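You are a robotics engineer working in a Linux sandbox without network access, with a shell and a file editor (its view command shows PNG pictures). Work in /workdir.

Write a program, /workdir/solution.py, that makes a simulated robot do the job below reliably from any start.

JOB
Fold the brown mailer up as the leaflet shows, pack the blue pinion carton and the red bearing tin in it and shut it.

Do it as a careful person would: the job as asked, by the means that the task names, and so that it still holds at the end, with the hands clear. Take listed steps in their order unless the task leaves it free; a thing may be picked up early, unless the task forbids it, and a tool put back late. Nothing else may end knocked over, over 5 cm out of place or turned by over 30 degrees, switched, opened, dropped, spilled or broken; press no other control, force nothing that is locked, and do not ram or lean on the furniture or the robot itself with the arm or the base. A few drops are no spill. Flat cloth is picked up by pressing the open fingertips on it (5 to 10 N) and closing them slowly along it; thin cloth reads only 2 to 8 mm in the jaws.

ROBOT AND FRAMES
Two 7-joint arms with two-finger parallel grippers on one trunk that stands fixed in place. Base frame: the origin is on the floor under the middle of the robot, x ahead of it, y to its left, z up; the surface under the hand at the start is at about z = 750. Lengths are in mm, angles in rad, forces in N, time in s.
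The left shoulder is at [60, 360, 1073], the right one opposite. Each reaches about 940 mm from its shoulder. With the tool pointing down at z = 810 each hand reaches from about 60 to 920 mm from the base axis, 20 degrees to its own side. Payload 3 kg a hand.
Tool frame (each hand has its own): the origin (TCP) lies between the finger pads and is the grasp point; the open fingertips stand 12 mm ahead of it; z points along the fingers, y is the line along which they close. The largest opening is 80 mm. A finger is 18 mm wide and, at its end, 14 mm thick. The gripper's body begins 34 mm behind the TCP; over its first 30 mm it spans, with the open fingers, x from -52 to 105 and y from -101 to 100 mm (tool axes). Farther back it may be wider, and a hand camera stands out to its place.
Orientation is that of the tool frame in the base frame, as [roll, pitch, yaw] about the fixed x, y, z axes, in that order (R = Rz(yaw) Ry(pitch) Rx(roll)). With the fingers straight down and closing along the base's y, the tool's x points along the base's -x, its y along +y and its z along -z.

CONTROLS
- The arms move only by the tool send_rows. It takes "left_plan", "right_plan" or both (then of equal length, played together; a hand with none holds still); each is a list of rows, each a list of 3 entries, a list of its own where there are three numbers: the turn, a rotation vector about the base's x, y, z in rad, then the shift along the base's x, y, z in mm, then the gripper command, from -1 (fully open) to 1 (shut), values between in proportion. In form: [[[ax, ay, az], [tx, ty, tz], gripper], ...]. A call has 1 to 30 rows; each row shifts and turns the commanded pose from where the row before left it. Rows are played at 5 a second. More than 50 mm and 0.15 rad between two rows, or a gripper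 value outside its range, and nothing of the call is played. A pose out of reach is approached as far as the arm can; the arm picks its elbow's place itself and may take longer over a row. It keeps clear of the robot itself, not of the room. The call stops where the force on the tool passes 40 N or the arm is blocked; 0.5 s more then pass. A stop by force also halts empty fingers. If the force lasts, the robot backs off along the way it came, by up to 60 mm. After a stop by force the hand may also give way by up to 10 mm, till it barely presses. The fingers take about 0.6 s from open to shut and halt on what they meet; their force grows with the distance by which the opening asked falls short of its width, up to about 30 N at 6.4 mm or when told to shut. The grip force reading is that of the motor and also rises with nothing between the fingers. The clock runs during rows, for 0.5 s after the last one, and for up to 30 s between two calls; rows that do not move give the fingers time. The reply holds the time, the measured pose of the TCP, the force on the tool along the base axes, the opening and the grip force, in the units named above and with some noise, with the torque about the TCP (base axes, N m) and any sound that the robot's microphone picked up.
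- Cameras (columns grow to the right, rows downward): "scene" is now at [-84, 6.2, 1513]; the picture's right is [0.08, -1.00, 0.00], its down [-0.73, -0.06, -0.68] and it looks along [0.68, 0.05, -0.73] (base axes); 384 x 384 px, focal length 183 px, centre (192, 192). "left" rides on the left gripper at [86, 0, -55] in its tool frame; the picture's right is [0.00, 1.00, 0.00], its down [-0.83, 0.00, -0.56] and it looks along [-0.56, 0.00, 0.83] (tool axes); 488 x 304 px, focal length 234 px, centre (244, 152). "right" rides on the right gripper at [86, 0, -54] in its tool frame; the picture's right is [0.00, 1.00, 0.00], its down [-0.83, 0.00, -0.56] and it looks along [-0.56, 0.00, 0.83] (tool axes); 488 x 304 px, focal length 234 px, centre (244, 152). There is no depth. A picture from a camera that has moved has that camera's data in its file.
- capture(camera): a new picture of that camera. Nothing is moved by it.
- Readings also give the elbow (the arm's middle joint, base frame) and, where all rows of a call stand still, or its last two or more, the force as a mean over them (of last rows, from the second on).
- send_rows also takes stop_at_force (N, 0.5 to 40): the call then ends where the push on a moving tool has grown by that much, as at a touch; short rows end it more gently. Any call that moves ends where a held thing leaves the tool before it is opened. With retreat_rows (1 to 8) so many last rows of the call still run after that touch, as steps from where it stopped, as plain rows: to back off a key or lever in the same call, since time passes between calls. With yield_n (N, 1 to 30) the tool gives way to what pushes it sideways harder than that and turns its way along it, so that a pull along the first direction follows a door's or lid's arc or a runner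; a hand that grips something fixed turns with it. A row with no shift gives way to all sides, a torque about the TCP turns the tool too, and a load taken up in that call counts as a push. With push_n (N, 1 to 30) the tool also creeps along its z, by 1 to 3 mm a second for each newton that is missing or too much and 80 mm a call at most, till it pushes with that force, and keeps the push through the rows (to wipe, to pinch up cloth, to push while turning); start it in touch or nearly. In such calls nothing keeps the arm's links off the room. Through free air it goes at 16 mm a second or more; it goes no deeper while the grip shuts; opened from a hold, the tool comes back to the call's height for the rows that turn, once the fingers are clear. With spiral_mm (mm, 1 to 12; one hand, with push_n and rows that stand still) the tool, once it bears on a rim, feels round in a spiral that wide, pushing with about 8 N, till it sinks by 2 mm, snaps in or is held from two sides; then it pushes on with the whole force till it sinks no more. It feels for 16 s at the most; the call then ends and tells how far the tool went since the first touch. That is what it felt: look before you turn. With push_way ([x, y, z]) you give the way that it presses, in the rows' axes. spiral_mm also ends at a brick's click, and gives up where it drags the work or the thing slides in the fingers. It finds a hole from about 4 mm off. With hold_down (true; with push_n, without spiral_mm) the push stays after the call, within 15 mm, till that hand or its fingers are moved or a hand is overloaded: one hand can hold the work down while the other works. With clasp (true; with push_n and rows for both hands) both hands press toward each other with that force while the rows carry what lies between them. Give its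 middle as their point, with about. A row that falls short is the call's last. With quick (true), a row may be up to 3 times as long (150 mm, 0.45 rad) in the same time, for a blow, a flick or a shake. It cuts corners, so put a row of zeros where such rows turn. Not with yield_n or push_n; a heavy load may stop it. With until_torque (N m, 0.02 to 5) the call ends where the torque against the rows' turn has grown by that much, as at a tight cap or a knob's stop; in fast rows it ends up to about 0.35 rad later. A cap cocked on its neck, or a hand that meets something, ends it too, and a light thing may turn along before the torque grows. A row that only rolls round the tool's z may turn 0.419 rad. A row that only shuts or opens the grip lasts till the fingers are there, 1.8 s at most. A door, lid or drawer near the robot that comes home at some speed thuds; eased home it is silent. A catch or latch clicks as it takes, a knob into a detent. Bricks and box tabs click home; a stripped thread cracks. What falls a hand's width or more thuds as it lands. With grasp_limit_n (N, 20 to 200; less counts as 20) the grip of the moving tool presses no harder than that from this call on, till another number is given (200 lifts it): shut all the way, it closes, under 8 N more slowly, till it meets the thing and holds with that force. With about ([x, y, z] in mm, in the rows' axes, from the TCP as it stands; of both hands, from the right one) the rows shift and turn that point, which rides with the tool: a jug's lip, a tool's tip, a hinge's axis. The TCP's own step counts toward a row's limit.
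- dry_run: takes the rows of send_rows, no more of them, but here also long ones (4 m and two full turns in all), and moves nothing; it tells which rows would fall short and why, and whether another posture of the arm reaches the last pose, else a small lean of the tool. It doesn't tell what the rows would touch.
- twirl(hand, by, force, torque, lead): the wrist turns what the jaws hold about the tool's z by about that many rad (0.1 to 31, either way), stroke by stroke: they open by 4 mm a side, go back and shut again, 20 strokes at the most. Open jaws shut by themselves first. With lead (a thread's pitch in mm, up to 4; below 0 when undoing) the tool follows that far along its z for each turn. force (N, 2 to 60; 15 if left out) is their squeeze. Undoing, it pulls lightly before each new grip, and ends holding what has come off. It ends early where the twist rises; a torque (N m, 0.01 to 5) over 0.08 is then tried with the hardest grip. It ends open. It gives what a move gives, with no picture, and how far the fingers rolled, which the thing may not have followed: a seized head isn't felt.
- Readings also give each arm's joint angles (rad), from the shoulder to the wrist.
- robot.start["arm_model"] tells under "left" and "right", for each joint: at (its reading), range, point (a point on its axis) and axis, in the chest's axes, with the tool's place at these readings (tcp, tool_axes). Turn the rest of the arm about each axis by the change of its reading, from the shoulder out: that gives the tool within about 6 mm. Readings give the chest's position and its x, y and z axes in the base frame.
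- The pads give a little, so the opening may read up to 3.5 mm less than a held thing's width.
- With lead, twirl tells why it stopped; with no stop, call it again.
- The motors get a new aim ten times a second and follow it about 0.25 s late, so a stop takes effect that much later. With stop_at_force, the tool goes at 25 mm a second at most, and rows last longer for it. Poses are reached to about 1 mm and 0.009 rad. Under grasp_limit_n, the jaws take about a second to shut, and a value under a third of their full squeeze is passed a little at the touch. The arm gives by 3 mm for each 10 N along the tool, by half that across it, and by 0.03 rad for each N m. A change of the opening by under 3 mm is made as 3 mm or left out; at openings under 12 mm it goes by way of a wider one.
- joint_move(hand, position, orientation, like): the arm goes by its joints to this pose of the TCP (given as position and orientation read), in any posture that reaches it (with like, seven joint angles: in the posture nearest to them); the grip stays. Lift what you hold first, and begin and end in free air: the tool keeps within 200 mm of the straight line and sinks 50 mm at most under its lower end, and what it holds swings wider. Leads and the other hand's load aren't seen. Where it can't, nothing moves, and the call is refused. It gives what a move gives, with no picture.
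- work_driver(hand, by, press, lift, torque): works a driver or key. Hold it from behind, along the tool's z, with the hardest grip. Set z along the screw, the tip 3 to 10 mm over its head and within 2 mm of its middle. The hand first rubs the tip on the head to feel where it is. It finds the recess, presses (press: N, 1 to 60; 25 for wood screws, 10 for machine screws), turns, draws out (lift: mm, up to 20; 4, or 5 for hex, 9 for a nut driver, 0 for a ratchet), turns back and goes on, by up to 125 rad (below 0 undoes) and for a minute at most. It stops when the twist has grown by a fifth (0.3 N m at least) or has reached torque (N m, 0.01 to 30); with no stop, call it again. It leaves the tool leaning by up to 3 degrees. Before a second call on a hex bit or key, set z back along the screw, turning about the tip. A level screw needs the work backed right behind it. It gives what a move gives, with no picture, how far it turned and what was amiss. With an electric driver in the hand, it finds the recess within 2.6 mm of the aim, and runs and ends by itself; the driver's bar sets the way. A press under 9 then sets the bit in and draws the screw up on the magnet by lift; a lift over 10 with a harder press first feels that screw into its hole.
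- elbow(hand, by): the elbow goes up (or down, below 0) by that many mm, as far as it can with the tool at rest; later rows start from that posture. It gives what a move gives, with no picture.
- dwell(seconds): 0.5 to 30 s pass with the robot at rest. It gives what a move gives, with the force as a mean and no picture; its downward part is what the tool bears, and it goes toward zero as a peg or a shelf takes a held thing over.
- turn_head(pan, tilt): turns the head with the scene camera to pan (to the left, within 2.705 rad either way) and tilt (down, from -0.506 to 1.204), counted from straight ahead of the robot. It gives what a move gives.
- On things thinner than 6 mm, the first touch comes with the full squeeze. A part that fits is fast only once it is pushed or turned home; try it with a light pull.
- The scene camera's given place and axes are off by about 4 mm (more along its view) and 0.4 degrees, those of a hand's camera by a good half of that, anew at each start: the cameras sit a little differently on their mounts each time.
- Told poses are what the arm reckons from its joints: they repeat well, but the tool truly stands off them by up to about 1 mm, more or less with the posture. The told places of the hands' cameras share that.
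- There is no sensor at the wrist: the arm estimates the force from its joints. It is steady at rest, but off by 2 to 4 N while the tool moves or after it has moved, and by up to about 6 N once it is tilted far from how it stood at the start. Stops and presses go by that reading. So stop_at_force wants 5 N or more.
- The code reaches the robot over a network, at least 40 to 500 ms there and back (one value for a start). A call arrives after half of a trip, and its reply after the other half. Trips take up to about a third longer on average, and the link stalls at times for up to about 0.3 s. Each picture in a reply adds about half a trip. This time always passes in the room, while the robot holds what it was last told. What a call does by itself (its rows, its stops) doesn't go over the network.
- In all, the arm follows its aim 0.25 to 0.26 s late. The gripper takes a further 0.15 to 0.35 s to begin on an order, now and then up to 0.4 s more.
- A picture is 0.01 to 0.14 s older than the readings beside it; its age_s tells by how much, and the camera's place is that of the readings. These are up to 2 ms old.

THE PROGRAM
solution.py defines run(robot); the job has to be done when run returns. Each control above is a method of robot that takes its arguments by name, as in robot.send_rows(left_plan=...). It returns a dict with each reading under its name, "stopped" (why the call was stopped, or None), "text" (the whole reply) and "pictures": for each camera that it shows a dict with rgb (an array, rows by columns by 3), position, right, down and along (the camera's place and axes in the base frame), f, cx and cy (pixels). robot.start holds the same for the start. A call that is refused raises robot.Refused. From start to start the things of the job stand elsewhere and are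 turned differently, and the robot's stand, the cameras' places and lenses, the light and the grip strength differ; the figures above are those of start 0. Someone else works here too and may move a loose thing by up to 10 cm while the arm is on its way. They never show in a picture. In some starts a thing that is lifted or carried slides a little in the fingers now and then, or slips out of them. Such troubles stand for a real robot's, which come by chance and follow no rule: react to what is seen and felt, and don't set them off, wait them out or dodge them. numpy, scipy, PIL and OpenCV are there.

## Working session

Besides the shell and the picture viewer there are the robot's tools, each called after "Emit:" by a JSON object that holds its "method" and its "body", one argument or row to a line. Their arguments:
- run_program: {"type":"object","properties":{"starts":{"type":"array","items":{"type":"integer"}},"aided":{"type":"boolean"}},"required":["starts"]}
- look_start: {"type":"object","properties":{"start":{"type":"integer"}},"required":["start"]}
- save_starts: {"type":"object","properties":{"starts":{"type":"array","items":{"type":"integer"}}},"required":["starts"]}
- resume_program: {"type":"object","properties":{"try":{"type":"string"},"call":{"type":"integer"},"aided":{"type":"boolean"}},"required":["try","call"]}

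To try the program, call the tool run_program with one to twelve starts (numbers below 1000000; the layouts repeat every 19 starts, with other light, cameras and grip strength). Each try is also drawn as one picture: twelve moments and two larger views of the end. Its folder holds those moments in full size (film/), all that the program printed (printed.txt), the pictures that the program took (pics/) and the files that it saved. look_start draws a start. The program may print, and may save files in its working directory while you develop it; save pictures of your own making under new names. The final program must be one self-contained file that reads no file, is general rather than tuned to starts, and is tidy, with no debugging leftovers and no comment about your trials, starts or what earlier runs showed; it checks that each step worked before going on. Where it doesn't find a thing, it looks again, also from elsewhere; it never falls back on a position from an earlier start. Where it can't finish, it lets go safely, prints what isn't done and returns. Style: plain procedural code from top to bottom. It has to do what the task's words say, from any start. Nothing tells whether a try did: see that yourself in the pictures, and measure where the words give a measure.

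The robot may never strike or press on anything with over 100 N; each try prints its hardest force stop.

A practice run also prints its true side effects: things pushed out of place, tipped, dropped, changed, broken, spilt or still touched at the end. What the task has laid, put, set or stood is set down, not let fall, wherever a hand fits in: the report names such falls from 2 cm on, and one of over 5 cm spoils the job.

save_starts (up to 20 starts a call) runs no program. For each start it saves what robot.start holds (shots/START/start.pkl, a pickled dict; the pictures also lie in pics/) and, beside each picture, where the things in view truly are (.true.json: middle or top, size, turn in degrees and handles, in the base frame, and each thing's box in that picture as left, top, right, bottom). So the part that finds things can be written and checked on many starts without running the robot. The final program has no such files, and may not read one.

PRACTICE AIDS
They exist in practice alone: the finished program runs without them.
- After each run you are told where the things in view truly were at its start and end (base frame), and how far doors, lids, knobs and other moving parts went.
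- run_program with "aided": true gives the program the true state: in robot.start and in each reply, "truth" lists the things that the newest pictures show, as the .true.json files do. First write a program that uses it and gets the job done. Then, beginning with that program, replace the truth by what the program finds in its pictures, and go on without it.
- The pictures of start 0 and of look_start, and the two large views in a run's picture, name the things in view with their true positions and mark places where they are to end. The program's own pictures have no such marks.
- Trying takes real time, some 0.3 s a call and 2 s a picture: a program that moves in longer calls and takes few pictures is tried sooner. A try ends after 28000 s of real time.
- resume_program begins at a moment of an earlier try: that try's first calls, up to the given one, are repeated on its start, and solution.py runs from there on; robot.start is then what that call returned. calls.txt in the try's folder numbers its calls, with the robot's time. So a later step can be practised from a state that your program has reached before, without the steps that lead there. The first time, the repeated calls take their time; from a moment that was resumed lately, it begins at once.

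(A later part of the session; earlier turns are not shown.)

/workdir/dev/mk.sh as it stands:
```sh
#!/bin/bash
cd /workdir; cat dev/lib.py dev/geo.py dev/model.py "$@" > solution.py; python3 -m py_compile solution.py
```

```bash
cd /workdir; cat dev/s1.py dev/s2.py dev/s3.py dev/e20.py
```

```text
HAND={1:'left',-1:'right'}
def front_wall(over=133):
    g=.7
    Hd=tilted([1,0],20,[1,0,0])
    go('pre',right=[(A(-60,-100,100),V,g),(A(-125,-30,60),V,g)],left=[(A(100,200,150),tilted([1,0],5,[0,1,0]),-1),(A(33,20,60),Hd,-1)]); snap('right'); truthframe()
    elbows()
    pin('left',33,15,3,Hd,80,8,pre=(-2,0,0))
    H,d,r0=(-51.5,-30),(-1,0),60.5
    e=pry('right',H,d,r0,V,g,A(-8.8,0,12),lambda:angles().get('F',30)>18,lean=15)
    Q=lambda a,r=48,l=20: corner(H,d,*onface(r,a),lean=l,e=e)
    go('fold',right=[corner(H,d,56,8,lean=5,e=e),corner(H,d,50,16,lean=12,e=e)]+[Q(a) for a in np.linspace(35,over,8)],step=12)
    hold(4)
    go('back',right=[Q(a) for a in np.linspace(over,70,5)]+[corner(H,d,35,55,lean=20,e=e),corner(H,d,40,110,lean=20,e=e)],step=14,still=2)
    unpin('left',70)
def wing_pose(b,dr,side=1,back=0,gap=0):
    s=ev(dr); vv=A(0,side,0); z=-(np.cos(rad(35))*s+np.sin(rad(35))*vv)
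    return A(51.5,0,1.5)+61*ev(b)+58*s+103*vv-back*z,ori(z,vv),G(gap)
def back_wall(over=135):
    R=tilted([1,0],2.4,[0,1,0])
    go('pre',left=[(A(120,100,130),tilted([1,0],10,[1,1,0]),-1),(A(230,0,120),R,-1)],right=[(A(-100,-30,130),V,-.6),(A(-30,-30,130),V,-.6)]); snap('left'); truthframe()
    pin('right',-30,-35,3,tilted([-1,0],7,[-1,0,0]),64,8,pre=(1,0,0))
    e=pry('left',(212.1,-10),(1,0),55,R,-1,A(0,40,12),lambda:angles().get('tuck',30)>18)
    v=40
    pad=lambda s,z,v:(A(212.1+s,v,z)-R@A(0,40,12)-e,R,-1)
    go('fold',left=[pad(60,8,20),pad(52,8,20),pad(46,16,20)]+[pad(*onface(44,a),20) for a in np.linspace(38,102,6)],step=12); hold(1.5)
    truthframe()
    R2=tilted([1,0],8,[0,1,0]); p=chain(0,0,82,v)[0]-e
    go('in',left=[pad(36,34,20),(p,R2,-1)],step=12)
    go('shut',left=[(p,R2,g) for g in (-.6,-.2,.1,.4,.6,.7,.8,.9,1)],still=3)
    def path(tag,keys,n=6,**k):
        W=[]
        for a,b in zip(keys,keys[1:]):
            for q in lerp(a,b,n):
                p,R,g=chain(q[0],q[1],q[2]-q[0]-q[1],v); W.append((p-e,R,g))
        return go(tag,left=W,step=20,**k)
    path('up',[(0,0,82),(3,12,85),(40,16,85),(70,15,75)],n=5); hold(3)
    path('down',[(70,15,75),(42,6,72)])
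    p,R,_=chain(42,6,24,v)
    go('open',left=[(p,R,0)],still=3); truthframe()
    go('off',left=[(p-50*R[:,2],R,-1),wing_pose(40,48,back=110,gap=80),wing_pose(40,48,back=55,gap=80)])
    go('wing',left=[wing_pose(40,48,gap=80)],step=15)
    go('shut',left=[wing_pose(40,48,gap=g) for g in(60,40,25,15,8,0)],still=4)
    go('z',left=[wing_pose(*q) for q in lerp((40,48),(over,48),14)],step=10); hold(4)
    go('back',left=[wing_pose(*q) for q in lerp((over,48),(78,38),7)],step=12)
    go('open',left=[wing_pose(78,38,gap=60)],still=3)
    go('off',left=[wing_pose(78,38,gap=60,back=60)])
    unpin('right',110)
def ear(s,k,W0,emax=152):
    """s: side; k: -1 front, 1 back"""
    h=HAND[s]; R=tilted([0,s],15 if k<0 else 0,[-1,0,0])
    def P(e,z,W,w=42):
        c,sn=np.cos(rad(e)),np.sin(rad(e)); uh=51.5+(z-1.5)/np.tan(rad(W))
        n=w*sn-1.5*c+(-9 if e<=90 else 9); v=80+w*c+1.5*sn+14
        return A(k*(uh-n),s*v,z)-12*R[:,2],R,1
    out=51.5+58/np.tan(rad(W0))+15
    go('pre',**{h:[(A(k*out,s*165,130),R,1),(A(k*out,s*165,48),R,1),(A(k*out,s*130,48),R,1)]},step=25)
    if k>0: W=[P(10,34,W0,34),P(30,36,W0+3,35),P(50,39,W0+4,37),P(70,41,W0+4,40),P(90,41,W0+3,42),P(110,39,W0+2,31),P(125,35,W0+1,36),P(140,31,W0,40),P(emax,27,W0-2,42)]
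    else: W=[P(e,34,W0,w) for e,w in((10,34),(30,35),(50,37),(70,40),(90,42),(110,31),(125,36),(140,40),(emax+2,41))]
    go('ear',**{h:W[:5]},step=12)
    go('ear',**{h:W[5:]},step=12); hold(3)
    go('back',**{h:W[-2:3:-1]+[(W[4][0]+A(0,s*14,0),R,1),(W[4][0]+A(0,s*20,75),R,1)]},step=16,still=1)
def ears(s):
    h=HAND[s]
    go('pre',**{h:[(A(-20,s*165,150),V,1)]}); snap(h); truthframe()
    grip_front(-s); truthframe()
    ear(s,-1,87); ear(s,1,max(angles().get('B',0),50))
def grip_front(s):
    h=HAND[s]; R=Rot.from_rotvec([0,-rad(3),0]).as_matrix()@tilted([0,s],35,[0,s,0]); p=A(-54.2,s*55,54)
    go('pre',**{h:[(p+A(-8,s*15,75),R,G(60)),(p+A(-8,0,0),R,G(60))]},step=25)
    go('hold',**{h:[(p+A(-8+2*i,0,0),R,G(g)) for i,g in enumerate((45,30,20,10,0))]},still=4)
    go('hold',**{h:[(p-A(0,0,4),R,1)]},step=2); S['pin'][h]=S['cmd'][h]
def let_front(s):
    h=HAND[s]; S['pin'].pop(h); p,R=here(h)
    go('let',**{h:[(p+A(0,0,4),R,1),(p+A(0,0,4),R,G(40))]},still=3)
    go('up',**{h:[(p+A(0,s*30,90),R,G(40))]})
def side_point(O,D,r):
    """point of the inner wall's outer face: outer wall angle, inner wall direction"""
    f=lambda a:A(np.cos(rad(a)),np.sin(rad(a)))
    return A(83.2,1.5)+61*f(O)+6.9*f((O+D)/2)+r*f(D)+1.5*f(D-90)
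def raise_side(s):
    h=HAND[s]; g=.7; u=-28; R=tilted([0,s],0,[0,s,0])
    go('pre',**{h:[(A(u,s*222,110),R,g)]}); snap(h); truthframe()
    H,d=(u,s*147.6),(0,s)
    e=pry(h,H,d,63.5,R,g,A(-8.8,0,12),lambda:angles().get(h[0]+'I',30)+angles().get(h[0]+'T',0)>16,lean=10,aend=62)
    def Q(v,z,l): return corner((u,0),d,v,z,lean=l,e=e)
    def arc(D,l,r=46):
        T=max(0,D-133); f=lambda a:A(np.cos(rad(a)),np.sin(rad(a)))
        return Q(*(A(144.2,1.5)+6.9*f(T)+r*f(D)+1.5*f(D-90)),l)
    go('fold',**{h:[Q(209,6,5),Q(203,13,12)]+[arc(D,20,48) for D in np.linspace(38,133,8)]},step=12)
    go('flat',**{h:[arc(145,20),arc(157,16),arc(168,10),arc(179,3)]},step=8); hold(3)
    go('back',**{h:[arc(160,15),arc(135,20),arc(110,20),arc(85,20),Q(180,60,20),Q(185,140,10)]},step=20,still=1)
def two(s,v,z,lean,gap,u=0):
    """the outer finger's tip corner at (v,z)"""
    R=tilted([0,s],lean,[-1,0,0])
    return A(u,s*v,z)-R@A(0,s*gap/2,12),R,G(gap)

def inner_pose(s,O,D,gap=0,back=0,r=45,u=0):
    f=lambda a:A(np.cos(rad(a)),np.sin(rad(a)))
    v,z=A(83.2,1.5)+61*f(O)+6.9*f(O+.25*(D-O))+(r+back)*f(D)
    return A(u,s*v,z),ori(A(0,-s*f(D)[0],-f(D)[1]),[-1,0,0]),G(gap)
def lift_outer(s,D1=106):
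    h=HAND[s]; P=lambda *a,**k:inner_pose(s,*a,**k)
    go('pre',**{h:[P(0,88,80,back=70),P(0,88,80)]},step=25)
    go('shut',**{h:[P(0,88,g) for g in(60,40,25,15,8,0)]},still=4)
    go('outer',**{h:[P(*q) for q in lerp((0,88),(92,D1),14)]},step=10); hold(4)
    go('back',**{h:[P(*q) for q in lerp((92,D1),(58,100),6)]},step=12)
    go('open',**{h:[P(58,100,60)]},still=3)
    go('off',**{h:[P(58,100,60,back=50)]},still=2)
def P1(W): return 51.5+63.2*np.cos(rad(W+22.3)),1.5+63.2*np.sin(rad(W+22.3))
def press_ears(s,Wend=89):
    h=HAND[s]; R0=tilted([0,s],14,[0,s,0]); an=angles(); F0,B0=an['F'],an['B']
    v=80-24*np.sin(rad((an[h[0]+'fe']+an[h[0]+'be'])/2-90))
    def P(F,B,dz,tilt=0):
        (a,za),(b,zb)=P1(F),P1(B); R=Rot.from_rotvec([0,np.arctan2(za+tilt-zb,a+b),0]).as_matrix()@R0
        return A((b-a)/2,s*v,(za+tilt+zb)/2+dz)-12*R[:,2],R,G(a+b-14)
    def shifted(B,dz,tilt):
        p,R,g=P(F0,F0,dz,tilt); return p+A(P1(B)[0]-P1(F0)[0],0,P1(B)[1]-P1(F0)[1]),R,g
    go('pre',**{h:[shifted(B0,50,5),shifted(B0,5,5)]},still=2); e=err(h)
    E=lambda w:(w[0]-e,*w[1:])
    go('land',**{h:[E(shifted(B0,-2.5,5))]},step=2,still=1)
    go('back',**{h:[E(shifted(B,-2.5,5)) for B in np.linspace(B0,F0,4)]},step=3,still=1)
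    go('level',**{h:[E(P(F0,F0,-3.5))]},turn=.02,still=1)
    for W in np.linspace(F0,Wend,5)[1:]:
        go('ears',**{h:[E(P(W,W,-3.5))]},still=1)
    go('ears',**{h:[E(P(Wend,Wend,-6))]},step=1,still=1)
    S['pin'][h]=S['cmd'][h]
def roll_pose(s,O,D,r=38):
    f=lambda a:A(np.cos(rad(a)),np.sin(rad(a)))
    T=min(65,.45*(D-O))
    vi,zi=A(83.2,1.5)+61*f(O)+6.9*f(O+T)+r*f(D)+1.5*f(D-90)
    if D<138: return two(s,vi+32,zi-45,55,55)
    zo=min(50,zi); vo=85.7
    return two(s,vo,zo,np.degrees(np.arctan2(zi-zo,vo-vi)),np.hypot(vo-vi,zi-zo))
def roll_side(s):
    h=HAND[s]; T=lambda *a:two(s,*a); P=lambda *a,**k:roll_pose(s,*a,**k)
    p,R,g=P(52,95)
    travel(h,p+A(0,s*40,90),R)
    go('pre',**{h:[(p+A(0,s*40,3),R,g)]},step=25)
    go('roll',**{h:[P(52,95),P(60,105),P(70,115),P(80,126),P(90,138)]},step=8,still=1)
    go('roll',**{h:[P(90,D) for D in(150,162,174,186,198)]},step=5,turn=.1,still=1)
    for D in(210,222,236,250,262):
        go('roll',**{h:[P(90,D)]},step=3,still=2,retry=0)
    go('pinch',**{h:[T(85,26,0,9)]},still=4)
    go('pinch',**{h:[T(85,26,0,6)]},still=4)
    go('ease',**{h:[T(85.7,26,0,12)]},still=4)
def seat_pose(s,z,gap,tilt):
    R=tilted([0,s],-tilt,[-1,0,0]); return A(0,s*78.2,z+46)+34*R[:,2],R,G(gap)
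def roll2(s,free=None):
    h=HAND[s]; P=lambda *a,**k:roll_pose(s,*a,**k); Q=lambda *a:seat_pose(s,*a)
    p,R,g=P(52,95)
    travel(h,p+A(0,s*40,90),R)
    go('pre',**{h:[(p+A(0,s*40,3),R,g)]},step=25)
    go('roll',**{h:[P(52,95),P(60,105),P(70,115),P(80,126),P(90,138)]},step=8,still=1)
    go('roll',**{h:[P(90,D) for D in(150,162,174,186,198)]},step=5,turn=.1,still=1)
    go('roll',**{h:[P(90,D) for D in(210,222,236,250)]},step=3,still=1)
    if free: free()
    go('roll',**{h:[P(90,262)]},step=3,still=1)
    for k in range(2): go('tilt',**{h:[Q(21,15,6)]},turn=.03,step=2,still=1)
    for g in(12,9): go('pinch',**{h:[Q(21,g,6)]},still=3)
    for z in(13,10,8,6,4):
        r=go('seat',**{h:[Q(z,9,6)]},step=1.5,still=1,retry=0)
        if 'click' in r['text']: break
    go('ease',**{h:[Q(20,9,6)]},step=2,still=1)
    go('open',**{h:[Q(20,36,6)]},still=3)
    go('up',**{h:[Q(100,36,0)]})

def pack(s,name,height,width):
    h=HAND[s]; t=S['parts'][name]; c=loc(t['centre']); c[2]=0
    a=rad(t['yaw'])-np.arctan2(S['M'][1,0],S['M'][0,0])
    a=(a+np.pi/2)%np.pi-np.pi/2 if s>0 else np.pi/2
    R=tilted([1,0],0,[-np.cos(a),-np.sin(a),0]); z=height-9+12; g=G(width+16)
    travel(h,c+A(0,0,150),R); snap(h)
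    go('down',**{h:[(c+A(0,0,150),R,g),(c+A(0,0,z),R,g)]},step=25,still=1)
    go('grip',**{h:[(c+A(0,0,z),R,1)]},still=2); w=S['r'][h+'_finger_gap']
    q=A(3,s*28,0); Q=tilted([0,-s],5,[-1,0,0])
    go('carry',**{h:[(c+A(0,0,115),R,1),(A(0,c[1],115),V,1),(q+A(0,0,115),Q,1),(q+A(0,0,40.5),Q,1)]},step=20,still=2)
    go('let',**{h:[(q+A(0,-s*1.5,40.5),Q,G(width+4))]},still=3)
    go('up',**{h:[(q+A(0,-s*4,70),Q,G(width+4)),(q+A(0,0,130),V,G(width+4))]},step=20); snap(h); log('   at',loc(S['parts'][name]['centre']),S['parts'][name]['yaw'],S['parts'][name]['tilt'])
    go('away',**{h:[(A(0,s*260,200),V,-1)]})
LH=A(52.3,0,62.5)
def tuck_pose(s,l,t,gap=0,back=0,press=0):
    """l: direction of the lid, t: fold of the tuck"""
    z=-(np.cos(rad(60))*ev(l+t)+np.sin(rad(60))*A(0,s,0))
    return LH+A(0,s*55,0)+(99.6-press)*ev(l)+34*ev(l+t)-back*z,ori(z,ev(l+t)),G(gap)
def wing_push(s,l,w,out=0,gap=None):
    n=ev(l+90); vv=A(0,s,0); c,sn=np.cos(rad(w)),np.sin(rad(w))
    R=ori(-(np.cos(rad(22))*vv+np.sin(rad(22))*ev(l)),ev(l))
    r,edge=(44,14) if w<=90 else (30,0)
    up=r*sn-(1.5+out)*c
    gap=55 if w<115 else 2*(up-5.8)
    P=LH+s*A(0,72,0)+62*ev(l)+(r*c+(1.5+out)*sn)*vv+up*n
    return P-(gap/2+edge)*n-R@A(8.8,0,12),R,G(gap)
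def wing(s,l=90,wmax=157):
    h=HAND[s]; P=lambda *a,**k:wing_push(s,l,*a,**k)
    p,R,g=P(0,12); travel(h,p+A(0,s*70,40),R)
    go('pre',**{h:[(p+A(0,s*70,40),R,g),(p+A(0,s*40,0),R,g),P(0,12)]},step=25,still=1)
    go('wing',**{h:[P(w) for w in(0,15,30,45,60,75,90)]},step=10)
    go('wing',**{h:[P(w) for w in(105,120)]},step=6,still=2)
    for w in(135,147,wmax): go('wing',**{h:[P(w)]},step=3,still=2)
    hold(2)
    go('back',**{h:[P(w) for w in(147,135,120,105)]+[P(90,15),(P(90,15)[0]+A(0,s*90,60),R,g)]},step=6,still=1)
def take_tuck(s):
    h=HAND[s]; an=angles(); l=an['B']+an['Lid']; t=an['tuck']; P=lambda *a,**k:tuck_pose(s,*a,**k)
    p,R,g=P(l,t,50,70); travel(h,p,R)
    go('pre',**{h:[P(l,t,50,70),P(l,t,50)]},step=20)
    go('shut',**{h:[P(l,t,g) for g in(35,20,10,0)]},still=4)
    return l,t
def tuck_path(s,keys,**k):
    h=HAND[s]
    for a,b in zip(keys,keys[1:]): go('tuck',**{h:[tuck_pose(s,*q) for q in lerp(a,b,6)]},step=10,still=1)
def press_lid(s,l,t):
    h=HAND[s]
    for p in(3,5): go('press',**{h:[tuck_pose(s,l,t,press=p)]},step=2,still=1)
    S['pin'][h]=S['cmd'][h]
def let_tuck(s,l,t):
    h=HAND[s]; S['pin'].pop(h); P=lambda *a,**k:tuck_pose(s,l,t,*a,**k)
    go('let',**{h:[P(),P(50)]},still=3)
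    go('off',**{h:[P(50,70),P(50,140)]})
def shut_pose(l,t,gap=80,out=0):
    R=tilted([-1,0],15,[0,-1,0]); r,edge=(42,14) if l+t<=195 else (28,0)
    P=LH+99.6*ev(l)+r*ev(l+t)+(1.5+out)*ev(l+t-90)+A(0,-15,0); y=ev(15)
    if gap is None:
        gap=((LH+1.5*ev(l-90)-P)@ev(l-90))/(y@ev(l-90))
    return P+(gap/2+edge)*y-12*R[:,2],R,G(gap)
def lid_pose(l,r,gap):
    R=tilted([-1,0],15,[0,-1,0])
    return LH+r*ev(l)+1.5*ev(l-90)+A(0,-15,0)-gap/2*ev(15)-12*R[:,2],R,G(gap)
def shut():
    an=angles(); l=an['B']+an['Lid']; t=an['tuck']; h='right'
    R=tilted([0,1],40,[0,1,0]); p=A(0,84.7,62.5)-R@A(-2,0,12); travel('left',p+A(0,40,60),R)
    go('pre',left=[(p+A(0,15,20),R,1),(p+A(0,0,4),R,1)],still=3); go('press',left=[(p-A(0,0,5),R,1)],step=2,still=1); S['pin']['left']=S['cmd']['left']
    p,R,g=shut_pose(l,t,out=10); travel(h,p+A(0,0,50),R)
    go('pre',right=[(p+A(0,0,50),R,g),(p,R,g)],step=20)
    go('shut',right=[shut_pose(*q) for q in lerp((l,t),(112,82),5)],step=8,still=1)
    go('shut',right=[shut_pose(*q) for q in lerp((112,82),(138,112),6)],step=8,still=1)
    go('shut',right=[shut_pose(*q) for q in lerp((138,112),(152,112),3)],step=5,still=1)
    go('shut',right=[shut_pose(*q) for q in lerp((152,112),(159,109),2)],step=5,still=1)
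    p,R,g=shut_pose(159,109,None); gap=40*(1-g); r=(p+12*R[:,2]+gap/2*ev(15)-LH)@ev(159); log('   gap',gap,'r',r)
    go('take',right=[shut_pose(159,109,q) for q in np.linspace(80,gap,12)],still=3)
    go('free',right=[lid_pose(159,r,q) for q in np.linspace(gap,80,12)],still=3)
    for l in(166,173,178,181,184): go('down',right=[lid_pose(l,r,80)],step=3,still=1)
    up('right',60); hold(3); unpin('left')

def run(robot):
    init(robot); truthframe(); shut(); snap('right'); travel('left',A(0,200,200),tilted([0,1],0,[0,1,0])); snap('left'); hold(20)
```

```bash
cd /workdir; sed -i "s/an=angles(); l=an\['B'\]+an\['Lid'\]; t=an\['tuck'\]; h='right'/an=angles(); l=an.get('B',89.5)+an.get('Lid',0); t=an.get('tuck',45); h='right'/" dev/s3.py; dev/mk.sh dev/s1.py dev/s2.py dev/s3.py dev/e20.py; cat dev/l2.sh; ls runs | tail -5; dev/l2.sh 037 5 '/^ q /d; s/ (F|[lr](fe|be|O|T|I))=-?[0-9]+//g; s/ e\[[^]]*\]//; s/ t=[0-9]+//; s/\.[0-9]?([] ])/\1/g' 150 | tail -8
```

```text
#!/bin/bash
f=$(ls -d /workdir/runs/$(printf %03d $1)_start$2)/log.txt
grep -vE " (pre|above|settle|seek|over) t=" $f | sed -E 's/ +/ /g; s/\[ /[/g; s/ \]/]/g' | sed -E "${3:-}" | cut -c1-${4:-190}
034_start5
035_start5
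036_start5
037_start5
038_start5
15 snap left B=89 rw=-1 | -1 0 1 y-0 t0
16 held 1 B=89 rw=-1 | -1 0 1 y-0 t0
17 open l p[-0 78 39] F[-1 -1 1] g39 B=89 rw=-1 | -1 0 1 y-0 t0
18 up l p[-0 79 108] F[-1 0 -1] g39 B=89 rw=-1 | -1 0 1 y-0 t0
19 snap left lw=-1 rw=-1 | -1 0 1 y-0 t0
20 up r p[-0 -83 76] F[0 -0 0] g43 B=70 rw=-1 | -1 1 1 y-0 t0
21 up r p[-0 -83 124] F[0 0 -0] g43 B=70 lw=-1 rw=-1 | -1 1 1 y-0 t0
22 snap right B=70 lw=-1 rw=-1 | -1 1 1 y-0 t0
```

Emit:
{"method": "resume_program", "body": {
  "try": "037_start5",
  "call": 277,
  "aided": true
}}

```text
start 5: the program ran to its end; ended at 768 s after 24 calls; force stops 0; side effects: none; picture: runs/039_start5/film.png
truly, at the start (base frame, mm): brown mailer middle [434.0, -8.0, 751.0], turned -94.0 degrees; blue pinion carton middle [538.0, 269.0, 759.0], turned 21.0 degrees; brown mailer inside top [438.0, -8.0, 753.0], turned -94.0 degrees; red bearing tin middle [535.0, -203.0, 758.0], turned -56.0 degrees; brown mailer left inner wall middle [447.0, 172.0, 751.0], turned to -0.0 degrees (shut 90.0, open 0.0); brown mailer left wall top middle [444.0, 140.0, 751.0], turned to -0.0 degrees (shut 90.0, open 0.0); brown mailer left back ear middle [521.0, 89.0, 751.0], turned to 0.0 degrees (shut 90.0, open 0.0); brown mailer left outer wall middle [442.0, 106.0, 751.0], turned to -0.0 degrees (shut 90.0, open 0.0); brown mailer left lid wing middle [603.0, 75.0, 751.0], turned to 0.0 degrees (shut 90.0, open 0.0); brown mailer right lid wing middle [589.0, -113.0, 751.0], turned to 0.0 degrees (shut 90.0, open 0.0); parts scale middle [665.0, -500.0, 759.0], turned -90.0 degrees; yellow club t-shirt middle [511.0, 462.0, 802.0], its own corners (two of the hem, then the upper outer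 ends) [[631.0, 483.0, 805.0], [628.0, 418.0, 800.0], [541.0, 391.0, 801.0], [545.0, 534.0, 803.0]], the middle of its top edge [636.0, 462.0, 799.0], 27% lying open; brown mailer right back ear middle [507.0, -116.0, 751.0], turned to 0.0 degrees (shut 90.0, open 0.0); brown mailer right inner wall middle [421.0, -188.0, 751.0], turned to -0.0 degrees (shut 90.0, open 0.0); brown mailer left front ear middle [361.0, 100.0, 751.0], turned to -0.0 degrees (shut 90.0, open 0.0); folded yellow club t-shirt middle [531.0, 469.0, 781.0], turned -89.0 degrees
truly, at the end (base frame, mm): brown mailer middle [438.0, -11.0, 751.0], turned -89.0 degrees; brown mailer lid middle [438.0, -11.0, 810.0], turned to 91.5 degrees (shut 90.0, open 0.0); brown mailer front wall middle [386.0, -12.0, 782.0], turned to 89.3 degrees (shut 90.0, open 0.0); brown mailer tuck flap middle [389.0, -11.0, 781.0], turned to 88.1 degrees (shut 90.0, open 0.0); brown mailer right wall top middle [439.0, -91.0, 813.0], turned to 76.8 degrees (shut 90.0, open 0.0); brown mailer right lid wing middle [440.0, -82.0, 788.0], turned to 90.8 degrees (shut 90.0, open 0.0); brown mailer right front ear middle [409.0, -91.0, 781.0], turned to 89.5 degrees (shut 90.0, open 0.0); brown mailer right inner wall middle [439.0, -87.0, 784.0], turned to 102.4 degrees (shut 90.0, open 0.0); brown mailer left wall top middle [437.0, 69.0, 813.0], turned to 89.6 degrees (shut 90.0, open 0.0); brown mailer right outer wall middle [439.0, -94.0, 782.0], turned to 89.7 degrees (shut 90.0, open 0.0); brown mailer left lid wing middle [438.0, 61.0, 788.0], turned to 91.6 degrees (shut 90.0, open 0.0); brown mailer back wall middle [488.0, -10.0, 782.0], turned to 91.1 degrees (shut 90.0, open 0.0); brown mailer left inner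 wall middle [437.0, 66.0, 783.0], turned to 89.7 degrees (shut 90.0, open 0.0); brown mailer left outer wall middle [436.0, 73.0, 782.0], turned to 89.5 degrees (shut 90.0, open 0.0); yellow club t-shirt middle [511.0, 462.0, 802.0], its own corners (two of the hem, then the upper outer ends) [[631.0, 483.0, 805.0], [628.0, 418.0, 800.0], [541.0, 391.0, 801.0], [545.0, 534.0, 803.0]], the middle of its top edge [636.0, 462.0, 799.0], 27% lying open; folded yellow club t-shirt middle [529.0, 461.0, 760.0], turned -91.0 degrees
truly, parts that move: brown mailer left inner wall turns from 90 (shut) to 0 (open) degrees: -0 at the start, -0 to 89.7 on the way, 89.7 at the end; brown mailer left wall top turns from 90 (shut) to 0 (open) degrees: -0 at the start, -0 to 89.8 on the way, 89.6 at the end; brown mailer left back ear turns from 90 (shut) to 0 (open) degrees: 0 at the start, 0 to 0 on the way, 0 at the end; brown mailer left outer wall turns from 90 (shut) to 0 (open) degrees: -0 at the start, -0 to 90.4 on the way, 89.5 at the end; brown mailer left lid wing turns from 90 (shut) to 0 (open) degrees: 0 at the start, 0 to 91.7 on the way, 91.6 at the end; brown mailer right lid wing turns from 90 (shut) to 0 (open) degrees: 0 at the start, 0 to 90.9 on the way, 90.8 at the end; brown mailer right back ear turns from 90 (shut) to 0 (open) degrees: 0 at the start, 0 to 0 on the way, 0 at the end; brown mailer right inner wall turns from 90 (shut) to 0 (open) degrees: -0 at the start, -0 to 102.4 on the way, 102.4 at the end
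```

```bash
cd /workdir; dev/l2.sh 039 5 '/^ q /d; s/ (F|[lr](fe|be|O|T|I))=-?[0-9]+//g; s/ e\[[^]]*\]//; s/ t=[0-9]+//; s/\.[0-9]?([] ])/\1/g' 170
```

```text
dev/l2.sh: line 2: printf: 039: invalid octal number
grep: /workdir/runs/003_start5/log.txt: No such file or directory
```

View /workdir/runs/039_start5/film.png

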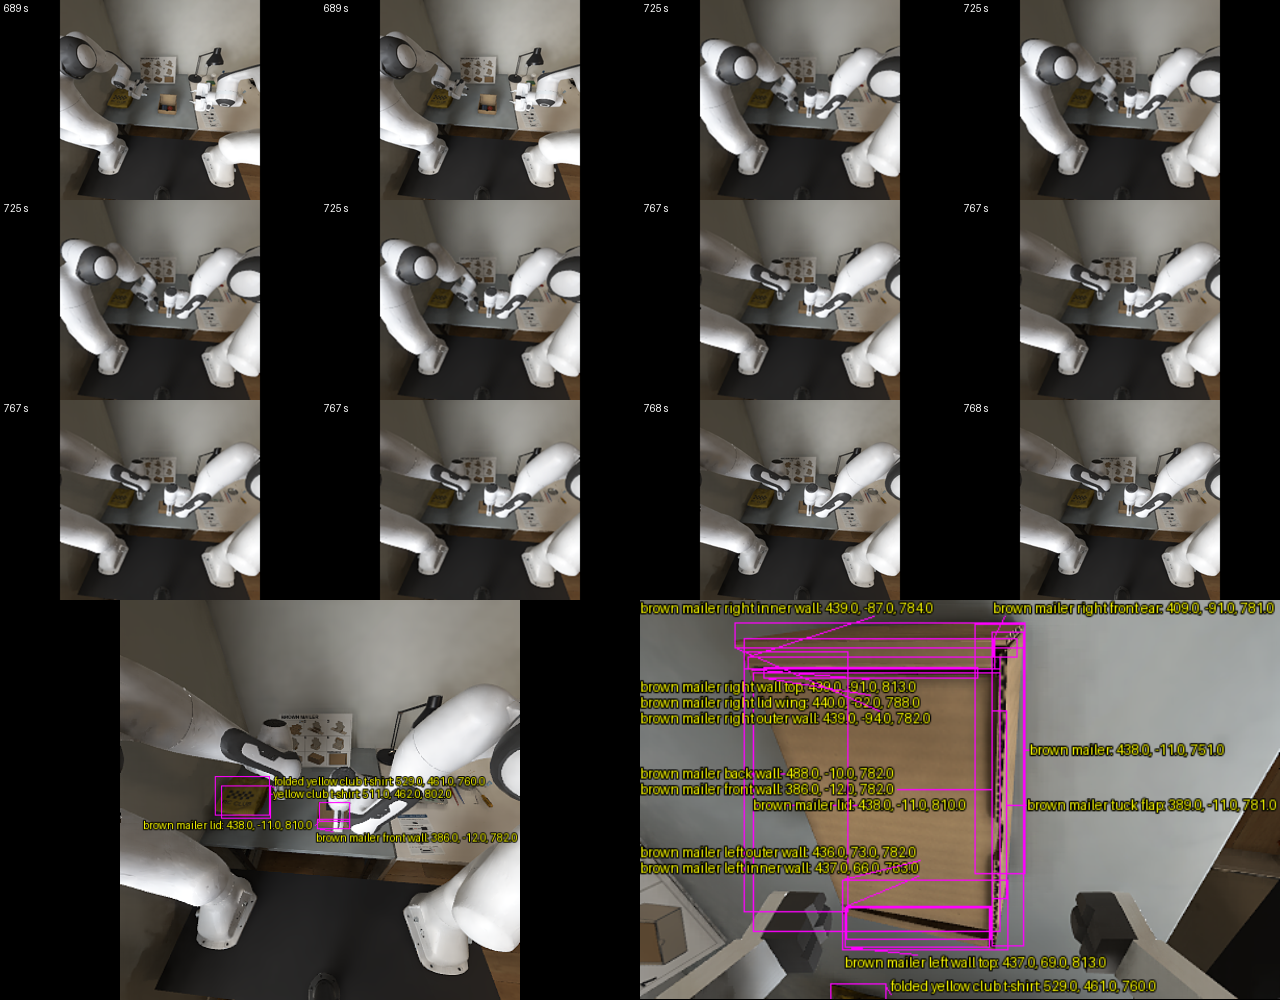

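```bash
cd /workdir; dev/l2.sh 39 5 '/^ q /d; s/ (F|[lr](fe|be|O|T|I))=-?[0-9]+//g; s/ e\[[^]]*\]//; s/ t=[0-9]+//; s/\.[0-9]?([] ])/\1/g' 170; cat runs/039_start5/printed.txt | tail; ls runs/039_start5/*
```

```text
frame 433 -8 -1 n=9 res 0.5
1 travel l p[-0 134 130] F[-0 -0 1] g55 B=90 tuck=45 lw=92 rw=91 | 0 -0 1 y-0 t0
3 press l p[0 94 70] F[-3 0 15] g0 B=90 tuck=45 lw=92 rw=91 | 0 -0 1 y-0 t0
4 travel r p[78 -14 275] F[-0 0 -0] g49 B=90 tuck=45 lw=92 rw=91 | 0 -0 1 y-0 t0
6 shut r p[22 -14 172] F[-0 2 1] g79 B=90 Lid=22 tuck=81 lw=92 rw=91 | 0 -0 1 y-0 t0
7 shut r p[1 -14 126] F[-4 -0 2] g80 B=90 Lid=49 tuck=108 lw=92 rw=91 | 0 -0 1 y-0 t0
8 shut r p[-5 -14 104] F[-3 -1 1] g80 B=90 Lid=63 tuck=108 lw=92 rw=91 | 0 -0 1 y1 t0
9 shut r p[-8 -14 92] F[-3 -0 1] g80 B=90 Lid=70 tuck=105 lw=92 rw=91 | 0 -0 1 y1 t0
 gap 48.423930742488096 r 52.72658663349023
10 take r p[-22 -15 89] F[2 0 2] g48 Lid=68 tuck=105 lw=92 rw=91 | 4 -1 1 y3 t0
11 free r p[-38 -16 84] F[-0 0 1] g80 Lid=69 tuck=104 lw=92 rw=91 | 4 -1 1 y3 t0
12 down r p[-40 -16 78] F[0 -0 3] g80 Lid=75 tuck=101 lw=92 rw=91 | 4 -1 1 y3 t0
13 down r p[-41 -16 71] F[-1 -0 2] g79 Lid=82 tuck=96 lw=92 rw=91 | 4 -1 1 y3 t0
14 down r p[-42 -16 67] F[-0 -0 1] g80 Lid=87 tuck=93 lw=92 rw=91 | 4 -1 1 y3 t0
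15 down r p[-42 -16 64] F[-0 0 2] g80 Lid=89 tuck=90 lw=92 rw=91 | 4 -1 1 y3 t0
16 down r p[-42 -16 62] F[-2 -0 3] g80 Lid=92 tuck=88 lw=92 rw=91 | 4 -1 1 y3 t0
17 up r p[-43 -16 120] F[-0 0 -0] g79 B=91 Lid=92 tuck=88 lw=92 rw=91 | 4 -1 1 y3 t0
18 held 3 B=91 Lid=92 tuck=88 lw=92 rw=91 | 4 -1 1 y3 t0
19 up l p[-0 94 77] F[-1 -0 1] g0 B=91 Lid=92 tuck=88 lw=92 rw=91 | 4 -2 1 y3 t0
20 up l p[-0 94 125] F[-1 -0 1] g0 Lid=92 tuck=88 lw=92 rw=91 | 4 -2 1 y3 t0
21 snap right Lid=92 tuck=88 lw=92 rw=91 | 4 -2 1 y3 t0
22 travel l p[0 200 199] F[-1 -0 0] g0 B=91 Lid=92 tuck=88 lw=92 rw=91 | 4 -2 1 y3 t0
23 snap left B=91 Lid=92 tuck=88 lw=92 rw=91 | 4 -2 1 y3 t0
24 held 20 B=91 Lid=92 tuck=88 lw=92 rw=91 | 4 -2 1 y3 t0
runs/039_start5/calls.jsonl
runs/039_start5/calls.txt
runs/039_start5/film.png
runs/039_start5/log.txt
runs/039_start5/printed.txt
runs/039_start5/solution.py

runs/039_start5/film:
00_689s.png
01_689s.png
02_725s.png
03_725s.png
04_725s.png
05_725s.png
06_767s.png
07_767s.png
08_767s.png
09_767s.png
10_768s.png
11_768s.png

runs/039_start5/pics:
339_right.json
339_right.png
361_right.json
361_right.png
363_left.json
363_left.png
```

```bash
cd /workdir; cat dev/mont.py; cat dev/lay.py; cat dev/mock.py; cat dev/arm.py; for r in runs/0{22,27,30,31,33,34,35,37,39}_start5; do echo $r $(ls $r/pics | grep png); done
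```

```text
import cv2,numpy as np,sys,glob
# usage: mont.py run cols scale names...
run=sys.argv[1]; d=sorted(glob.glob('/workdir/runs/*'))[-1] if run=='-' else glob.glob('/workdir/runs/%03d*'%int(run))[0]
cols=int(sys.argv[2]); k=float(sys.argv[3]); names=sys.argv[4:]
fs=[f for f in sorted(glob.glob(d+'/pics/*.png')) if '000_' not in f] if not names else [g for n in names for g in sorted(glob.glob(d+'/pics/'+n+'*.png'))]
ims=[]
for f in fs:
    i=cv2.imread(f)
    if 'scene' in f: i=cv2.resize(i[120:272,70:314],(488,304),interpolation=cv2.INTER_CUBIC)
    else: i=i[::-1,::-1]
    i=cv2.resize(i,None,fx=k,fy=k,interpolation=cv2.INTER_CUBIC); i=np.clip(i*min(2,120/i.mean()),0,255).astype(np.uint8)
    cv2.putText(i,f.split('/')[-1][:-4],(3,14),0,.5,(0,255,255)); ims.append(i)
while len(ims)%cols: ims.append(ims[0]*0)
cv2.imwrite('/workdir/m.png',np.vstack([np.hstack(ims[i:i+cols]) for i in range(0,len(ims),cols)]))
import json,glob,numpy as np,cv2
L=[]
for n in range(19):
    th={}
    for f in glob.glob('shots/%d/pics/*.true.json'%n):
        for t in json.load(open(f))['things']: th[t['name']]=t
    L.append(th)
if __name__=='__main__':
  ims=[]
  for n,th in enumerate(L):
    m=th['brown mailer']; a=np.radians(m['yaw']+90)
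    im=np.full((330,390,3),255,np.uint8); P=lambda x,y:(int(195-y*.33),int(330-(x-100)*.37))
    half=[(-112,0),(-112,110),(-96,128),(-55,128),(-53,211),(53,211),(55,128),(96,128),(112,110),(115,75),(157,124),(188,124),(207,72),(267,68),(267,0)]
    pl=half+[(u,-v) for u,v in half[::-1]]
    cv2.fillPoly(im,[np.array([P(m['centre'][0]+u*np.cos(a)-v*np.sin(a),m['centre'][1]+u*np.sin(a)+v*np.cos(a)) for u,v in pl])],(90,150,200))
    cv2.polylines(im,[np.array([P(470+u,-15+v) for u,v in pl])],True,(0,150,0))
    for k,t in th.items():
        if k.startswith('brown mailer') or 'size' not in t or 'centre' not in t: continue
        b=np.radians(t.get('yaw',0)); c=t['centre']; s=t['size']
        q=np.array([P(c[0]+i*s[0]/2*np.cos(b)-j*s[1]/2*np.sin(b),c[1]+i*s[0]/2*np.sin(b)+j*s[1]/2*np.cos(b)) for i,j in((1,1),(1,-1),(-1,-1),(-1,1))])
        col=(255,0,0) if 'pinion' in k else (0,0,255) if 'bearing tin' in k else (0,200,200) if 'shirt' in k else (120,120,120)
        cv2.polylines(im,[q],True,col,2)
    sh=[t for k,t in th.items() if 'shirt' in k and 'centre' in t]
    cv2.putText(im,str(n),(5,20),0,.7,(0,0,0),2); cv2.rectangle(im,(0,0),(389,329),(0,0,0))
    ims.append(im)
    c,t=th['blue pinion carton'],th['red bearing tin']
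    print(n,m['centre'][:2],m['yaw']+90,'carton',c['centre'][:2],c['yaw'],'tin',t['centre'][:2],[(s['centre'],s.get('size')) for s in sh if 'size' in s][:1])
  ims.append(ims[-1]*0+255)
  cv2.imwrite('m.png',np.vstack([np.hstack(ims[i:i+5]) for i in range(0,20,5)]))
import pickle,json,sys,os,runpy,numpy as np
from scipy.spatial.transform import Rotation as Rot
sys.path.insert(0,'/workdir/dev'); from arm import Arm,gap
PAR=(43,85,80,45,55)
class Robot:
    class Refused(Exception): pass
    def __init__(s,n):
        s.start=pickle.load(open('/workdir/shots/%d/start.pkl'%n,'rb'))
        s.start['truth']=json.load(open('/workdir/shots/%d/pics/000_scene.true.json'%n))['things']
        s.r=dict(s.start); s.r['stopped']=None; s.r['text']=''; s.n=0; s.arm={h:Arm(s.start,h) for h in('left','right')}
    def rep(s,dt): s.r=dict(s.r); s.r['clock']+=dt; s.n+=1; return s.r
    def send_rows(s,**k):
        s.r=dict(s.r); tr={}
        for h in('left','right'):
            if h+'_plan' not in k: continue
            pl=k[h+'_plan']; assert 1<=len(pl)<=30; json.dumps(pl)
            p=np.array(s.r[h+'_position']); R=Rot.from_euler('xyz',s.r[h+'_orientation'])
            for a,t,g in pl:
                assert np.linalg.norm(a)<=.15 and np.linalg.norm(t)<=50 and -1<=g<=1,(a,t,g)
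                p=p+t; R=Rot.from_rotvec(a)*R; tr.setdefault(h,[]).append((p,R.as_matrix()))
            s.r[h+'_position']=list(p); s.r[h+'_orientation']=list(R.as_euler('xyz')); s.r[h+'_finger_gap']=40*(1-g)
        w=999;bad=''
        for i in sorted(set(list(range(0,len(pl),2))+[len(pl)-1])):
            for h in tr:
                a=s.arm[h]
                if a.ik(*tr[h][i])>5e-3: bad=h+' unreachable'
                m=np.minimum(a.q-a.rng[:,0],a.rng[:,1]-a.q)
                if m.min()<.03 and not bad: bad='%s joint %d limit'%(h,m.argmin()+1)
            w=min(w,gap(s.arm['left'],s.arm['right'],PAR))
        if w<25 or bad: open('log.txt','a').write('   CLEAR arms call %d gap %.0f %s\n'%(s.n+1,w,bad))
        return s.rep(.7+.2*len(pl))
    def capture(s,camera): return s.rep(.4)
    def dwell(s,seconds): return s.rep(seconds)
    def __getattr__(s,n): return lambda **k: s.rep(1)
os.makedirs('/tmp/mock',exist_ok=True); os.chdir('/tmp/mock')
for n in map(int,sys.argv[1:] or [5]):
    if os.path.exists('log.txt'): os.remove('log.txt')
    r=Robot(n); runpy.run_path('/workdir/solution.py')['run'](r)
    print(n,'calls',r.n,'time %.0f'%r.r['clock']); sys.stdout.flush(); os.system('grep -A1 CLEAR log.txt | grep -v ^-- | cut -c1-42 | paste -s -d" " | fold -w 200')
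import numpy as np
from scipy.spatial.transform import Rotation as Rot
def rv(a,t):
    K=np.array([[0,-a[2],a[1]],[a[2],0,-a[0]],[-a[1],a[0],0]]); return np.eye(3)+np.sin(t)*K+(1-np.cos(t))*K@K
class Arm:
    def __init__(s,start,h):
        m=start['arm_model'][h]; s.c=np.array(start['chest position']); s.q0=np.array(m['at']); s.q=np.array(start[h+'_joint angles'])
        s.P=np.array(m['point'])+s.c; s.A=np.array(m['axis']); s.A/=np.linalg.norm(s.A,axis=1)[:,None]; s.t=np.array(m['tcp'])+s.c; s.R=np.array(m['tool_axes']).T; s.rng=np.array(m['range'])
    def fk(s,q):
        R=np.eye(3);t=np.zeros(3);P=[];A=[]
        for i in range(7):
            P.append(R@s.P[i]+t);A.append(R@s.A[i]); r=rv(s.A[i],q[i]-s.q0[i]); t=R@(s.P[i]-r@s.P[i])+t; R=R@r
        return R@s.t+t,R@s.R,np.array(P),np.array(A)
    def ik(s,p,R,n=8):
        q=s.q.copy()
        for _ in range(n):
            t,Q,P,A=s.fk(q); e=np.r_[(p-t)/300,Rot.from_matrix(R@Q.T).as_rotvec()]
            J=np.vstack([np.cross(A,t-P).T/300,A.T])
            free=np.ones(7,bool)
            for k in range(2):
                d=np.zeros(7); Jf=J[:,free]; d[free]=Jf.T@np.linalg.solve(Jf@Jf.T+1e-4*np.eye(6),e)
                free&=~(((q+d<s.rng[:,0])|(q+d>s.rng[:,1])))
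            q=np.clip(q+np.clip(d,-.3,.3),s.rng[:,0],s.rng[:,1])
            if np.abs(e).max()<2e-4: break
        s.q=q; return np.abs(e).max()
    def spheres(s,b=(70,45,55,48,55)):
        t,R,P,A=s.fk(s.q); w=P[4]; back=A[4]; side=A[5]
        if (P[3]-w)@back<0: back=-back
        S=[(*(w+side*b[0]+back*k),b[1]) for k in(0,60,120)]+[(*(w+side*30+back*190),b[4]),(*(w+back*260),60),(*P[3],65),(*w,b[2])]
        S+=[(*(t-R[:,2]*k),b[3]) for k in(135,175,215)]
        H=[(*(t-R[:,2]*70+R[:,1]*k),b[3]-3) for k in(-58,0,58)]
        return np.array(S),np.array(H)
def gap(a,b,par=(70,45,55,48,55)):
    (Sa,Ha),(Sb,Hb)=a.spheres(par),b.spheres(par)
    f=lambda X,Y:(np.linalg.norm(X[:,None,:3]-Y[None,:,:3],axis=2)-X[:,None,3]-Y[None,:,3]).min()
    return min(f(Sa,np.vstack([Sb,Hb])),f(Ha,Sb))
if __name__=='__main__':
    import pickle,json,copy
    st=pickle.load(open('/workdir/shots/5/start.pkl','rb')); V=np.diag([-1.,1,-1]); o=np.array([500,-50,950.]); D=[]
    for ry,ly,dz,az,k,b,why in json.load(open('/workdir/runs/017_start5/probe.json')):
        if 'other' not in why or k<5: continue
        R,L=Arm(st,'right'),Arm(st,'left'); R.ik(o,Rot.from_euler('z',ry,degrees=True).as_matrix()@V,40)
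        L.ik(o+[b*np.cos(np.radians(az)),b*np.sin(np.radians(az)),dz],Rot.from_euler('z',ly,degrees=True).as_matrix()@V,40); D.append((L,R,az,dz))
    from scipy.optimize import least_squares
    r=least_squares(lambda p:[gap(a,b,p) for a,b,*_ in D],[70,45,55,48,55],loss='soft_l1',f_scale=5,max_nfev=15)
    print(r.x.round(),r.fun.round().reshape(-1,6)[:12],r.fun.std())
runs/022_start5 000_left.png 000_right.png 000_scene.png 003_right.png 029_left.png 080_right.png 104_left.png 122_left.png 142_scene.png 151_left.png
runs/027_start5 082_right.png 105_left.png 124_left.png 159_right.png 170_right.png 186_left.png 190_left.png 193_right.png
runs/030_start5 125_left.png 152_right.png 163_right.png 186_left.png 190_left.png 194_right.png
runs/031_start5 164_right.png 181_left.png 185_left.png 189_right.png
runs/033_start5 192_left.png 194_left.png 198_right.png
runs/034_start5 203_left.png 209_right.png 225_right.png 236_right.png 255_right.png 256_left.png
runs/035_start5 258_left.png 259_scene.png 262_left.png 271_left.png 274_right.png 289_right.png 292_left.png 299_left.png 307_right.png
runs/037_start5 259_left.png 260_scene.png 263_left.png 264_right.png 266_left.png 273_left.png 276_right.png 283_right.png 291_left.png 314_right.png 317_left.png 334_left.png 337_right.png 362_right.png
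runs/039_start5 339_right.png 361_right.png 363_left.png
```

```bash
cd /workdir; python3 -c "
import cv2,numpy as np
rows=[]
for s in (0,1,2,3,7,11):
    a=[cv2.imread(f'shots/{s}/pics/000_{c}.png') for c in ('scene','left','right')]
    a[0]=a[0][40:344]
    rows.append(np.hstack([a[0],a[1][::-1,::-1],a[2][::-1,::-1]]))
cv2.imwrite('m.png',np.vstack(rows[:4]))
"; ls shots/0 shots/0/pics
```

```text
shots/0:
pics
start.pkl

shots/0/pics:
000_left.json
000_left.png
000_left.true.json
000_right.json
000_right.png
000_right.true.json
000_scene.json
000_scene.png
000_scene.true.json
```

View /workdir/m.png

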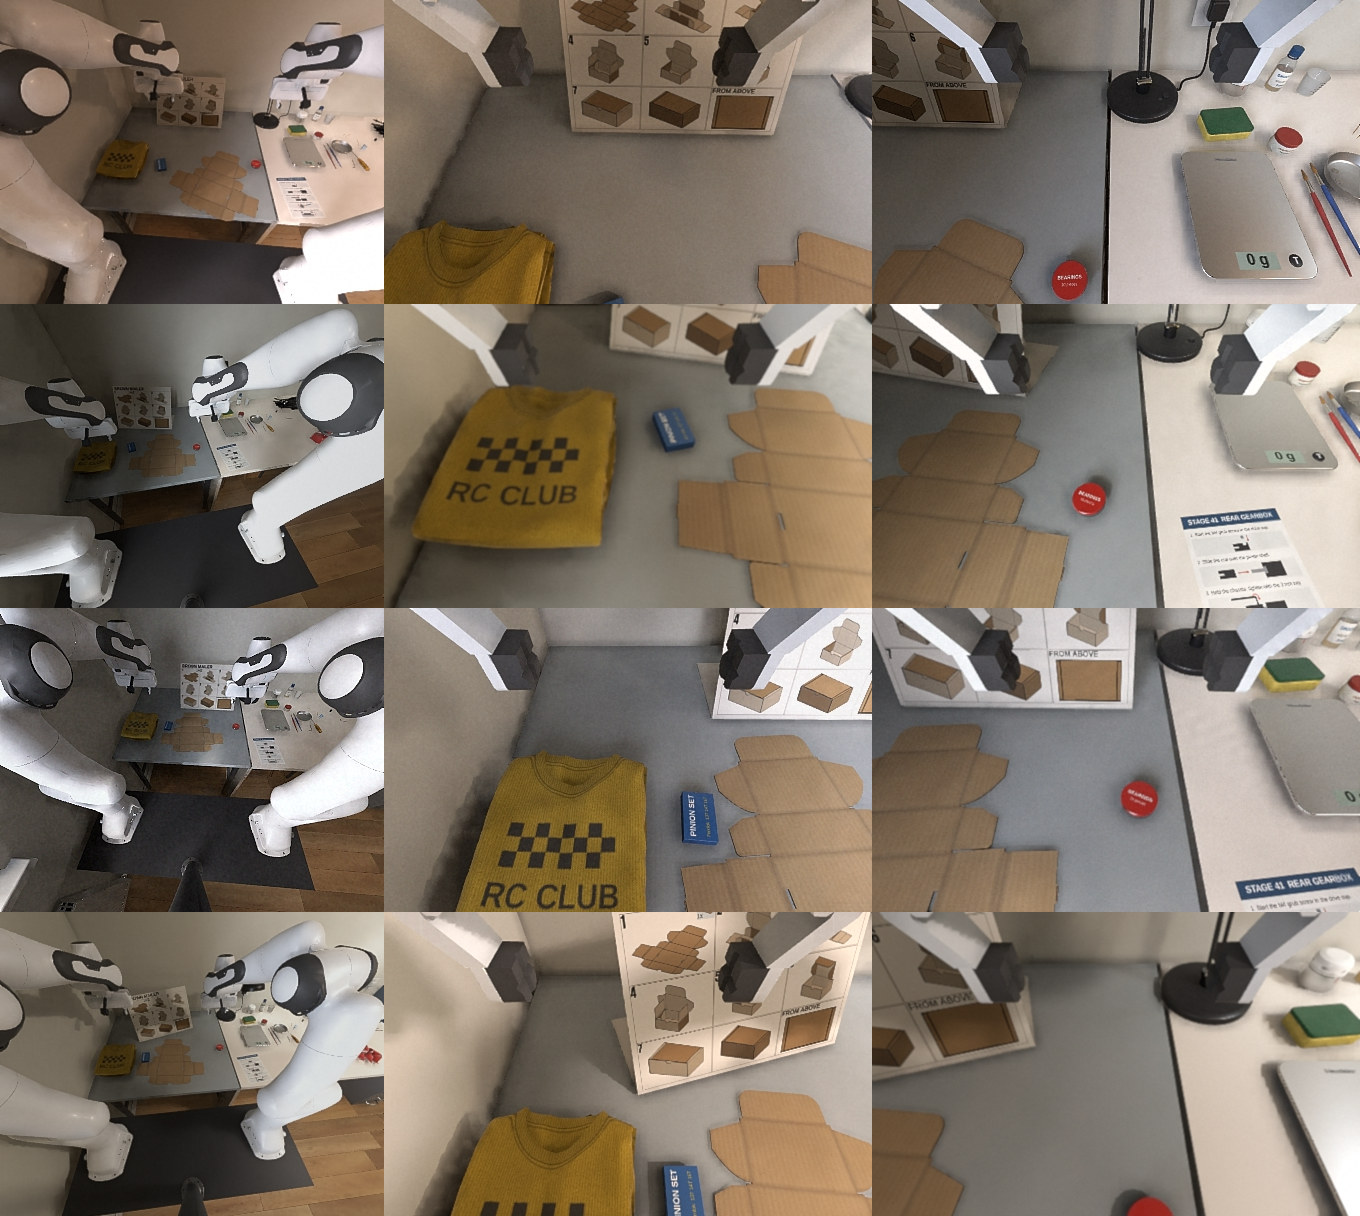

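```bash
cd /workdir; python3 -c "
import cv2,numpy as np
fs=['022_start5/pics/029_left','027_start5/pics/082_right','027_start5/pics/124_left','030_start5/pics/152_right','034_start5/pics/225_right','034_start5/pics/256_left','037_start5/pics/263_left','037_start5/pics/334_left','039_start5/pics/363_left']
a=[cv2.imread('runs/'+f+'.png')[::-1,::-1] for f in fs]
cv2.imwrite('m.png',np.vstack([np.hstack(a[i:i+3]) for i in (0,3,6)]))
from dev.lay import L
names={}
for n,th in enumerate(L):
    for k,t in th.items():
        if not k.startswith('brown mailer'): names.setdefault(k,[]).append(t.get('centre') or t.get('top'))
for k,v in names.items():
    v=np.array([x for x in v if x]);print(k,len(v),v.min(0) if len(v) else '',v.max(0) if len(v) else '')
print([th['brown mailer']['centre'][2] for th in L])
"
```

```text
blue pinion carton 19 [514. 203. 759.] [703. 332. 759.]
red bearing tin 19 [ 524. -276.  758.] [ 718. -140.  758.]
yellow club t-shirt 17 [511. 412. 802.] [661. 512. 802.]
desk lamp 3 [ 846. -425.  978.] [ 846. -425.  978.]
folded yellow club t-shirt 15 [529. 411. 760.] [679. 511. 781.]
parts scale 3 [ 665. -550.  759.] [ 665. -500.  759.]
mailer leaflet 2 [870.  95. 883.] [945. 105. 883.]
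parts scale tare button 1 [ 579. -605.  769.] [ 579. -605.  769.]
instruction sheet 6 [ 435. -450.  750.] [ 535. -350.  750.]
[751.0, 751.0, 751.0, 751.0, 751.0, 751.0, 751.0, 751.0, 751.0, 751.0, 751.0, 751.0, 751.0, 751.0, 751.0, 751.0, 751.0, 751.0, 751.0]
```

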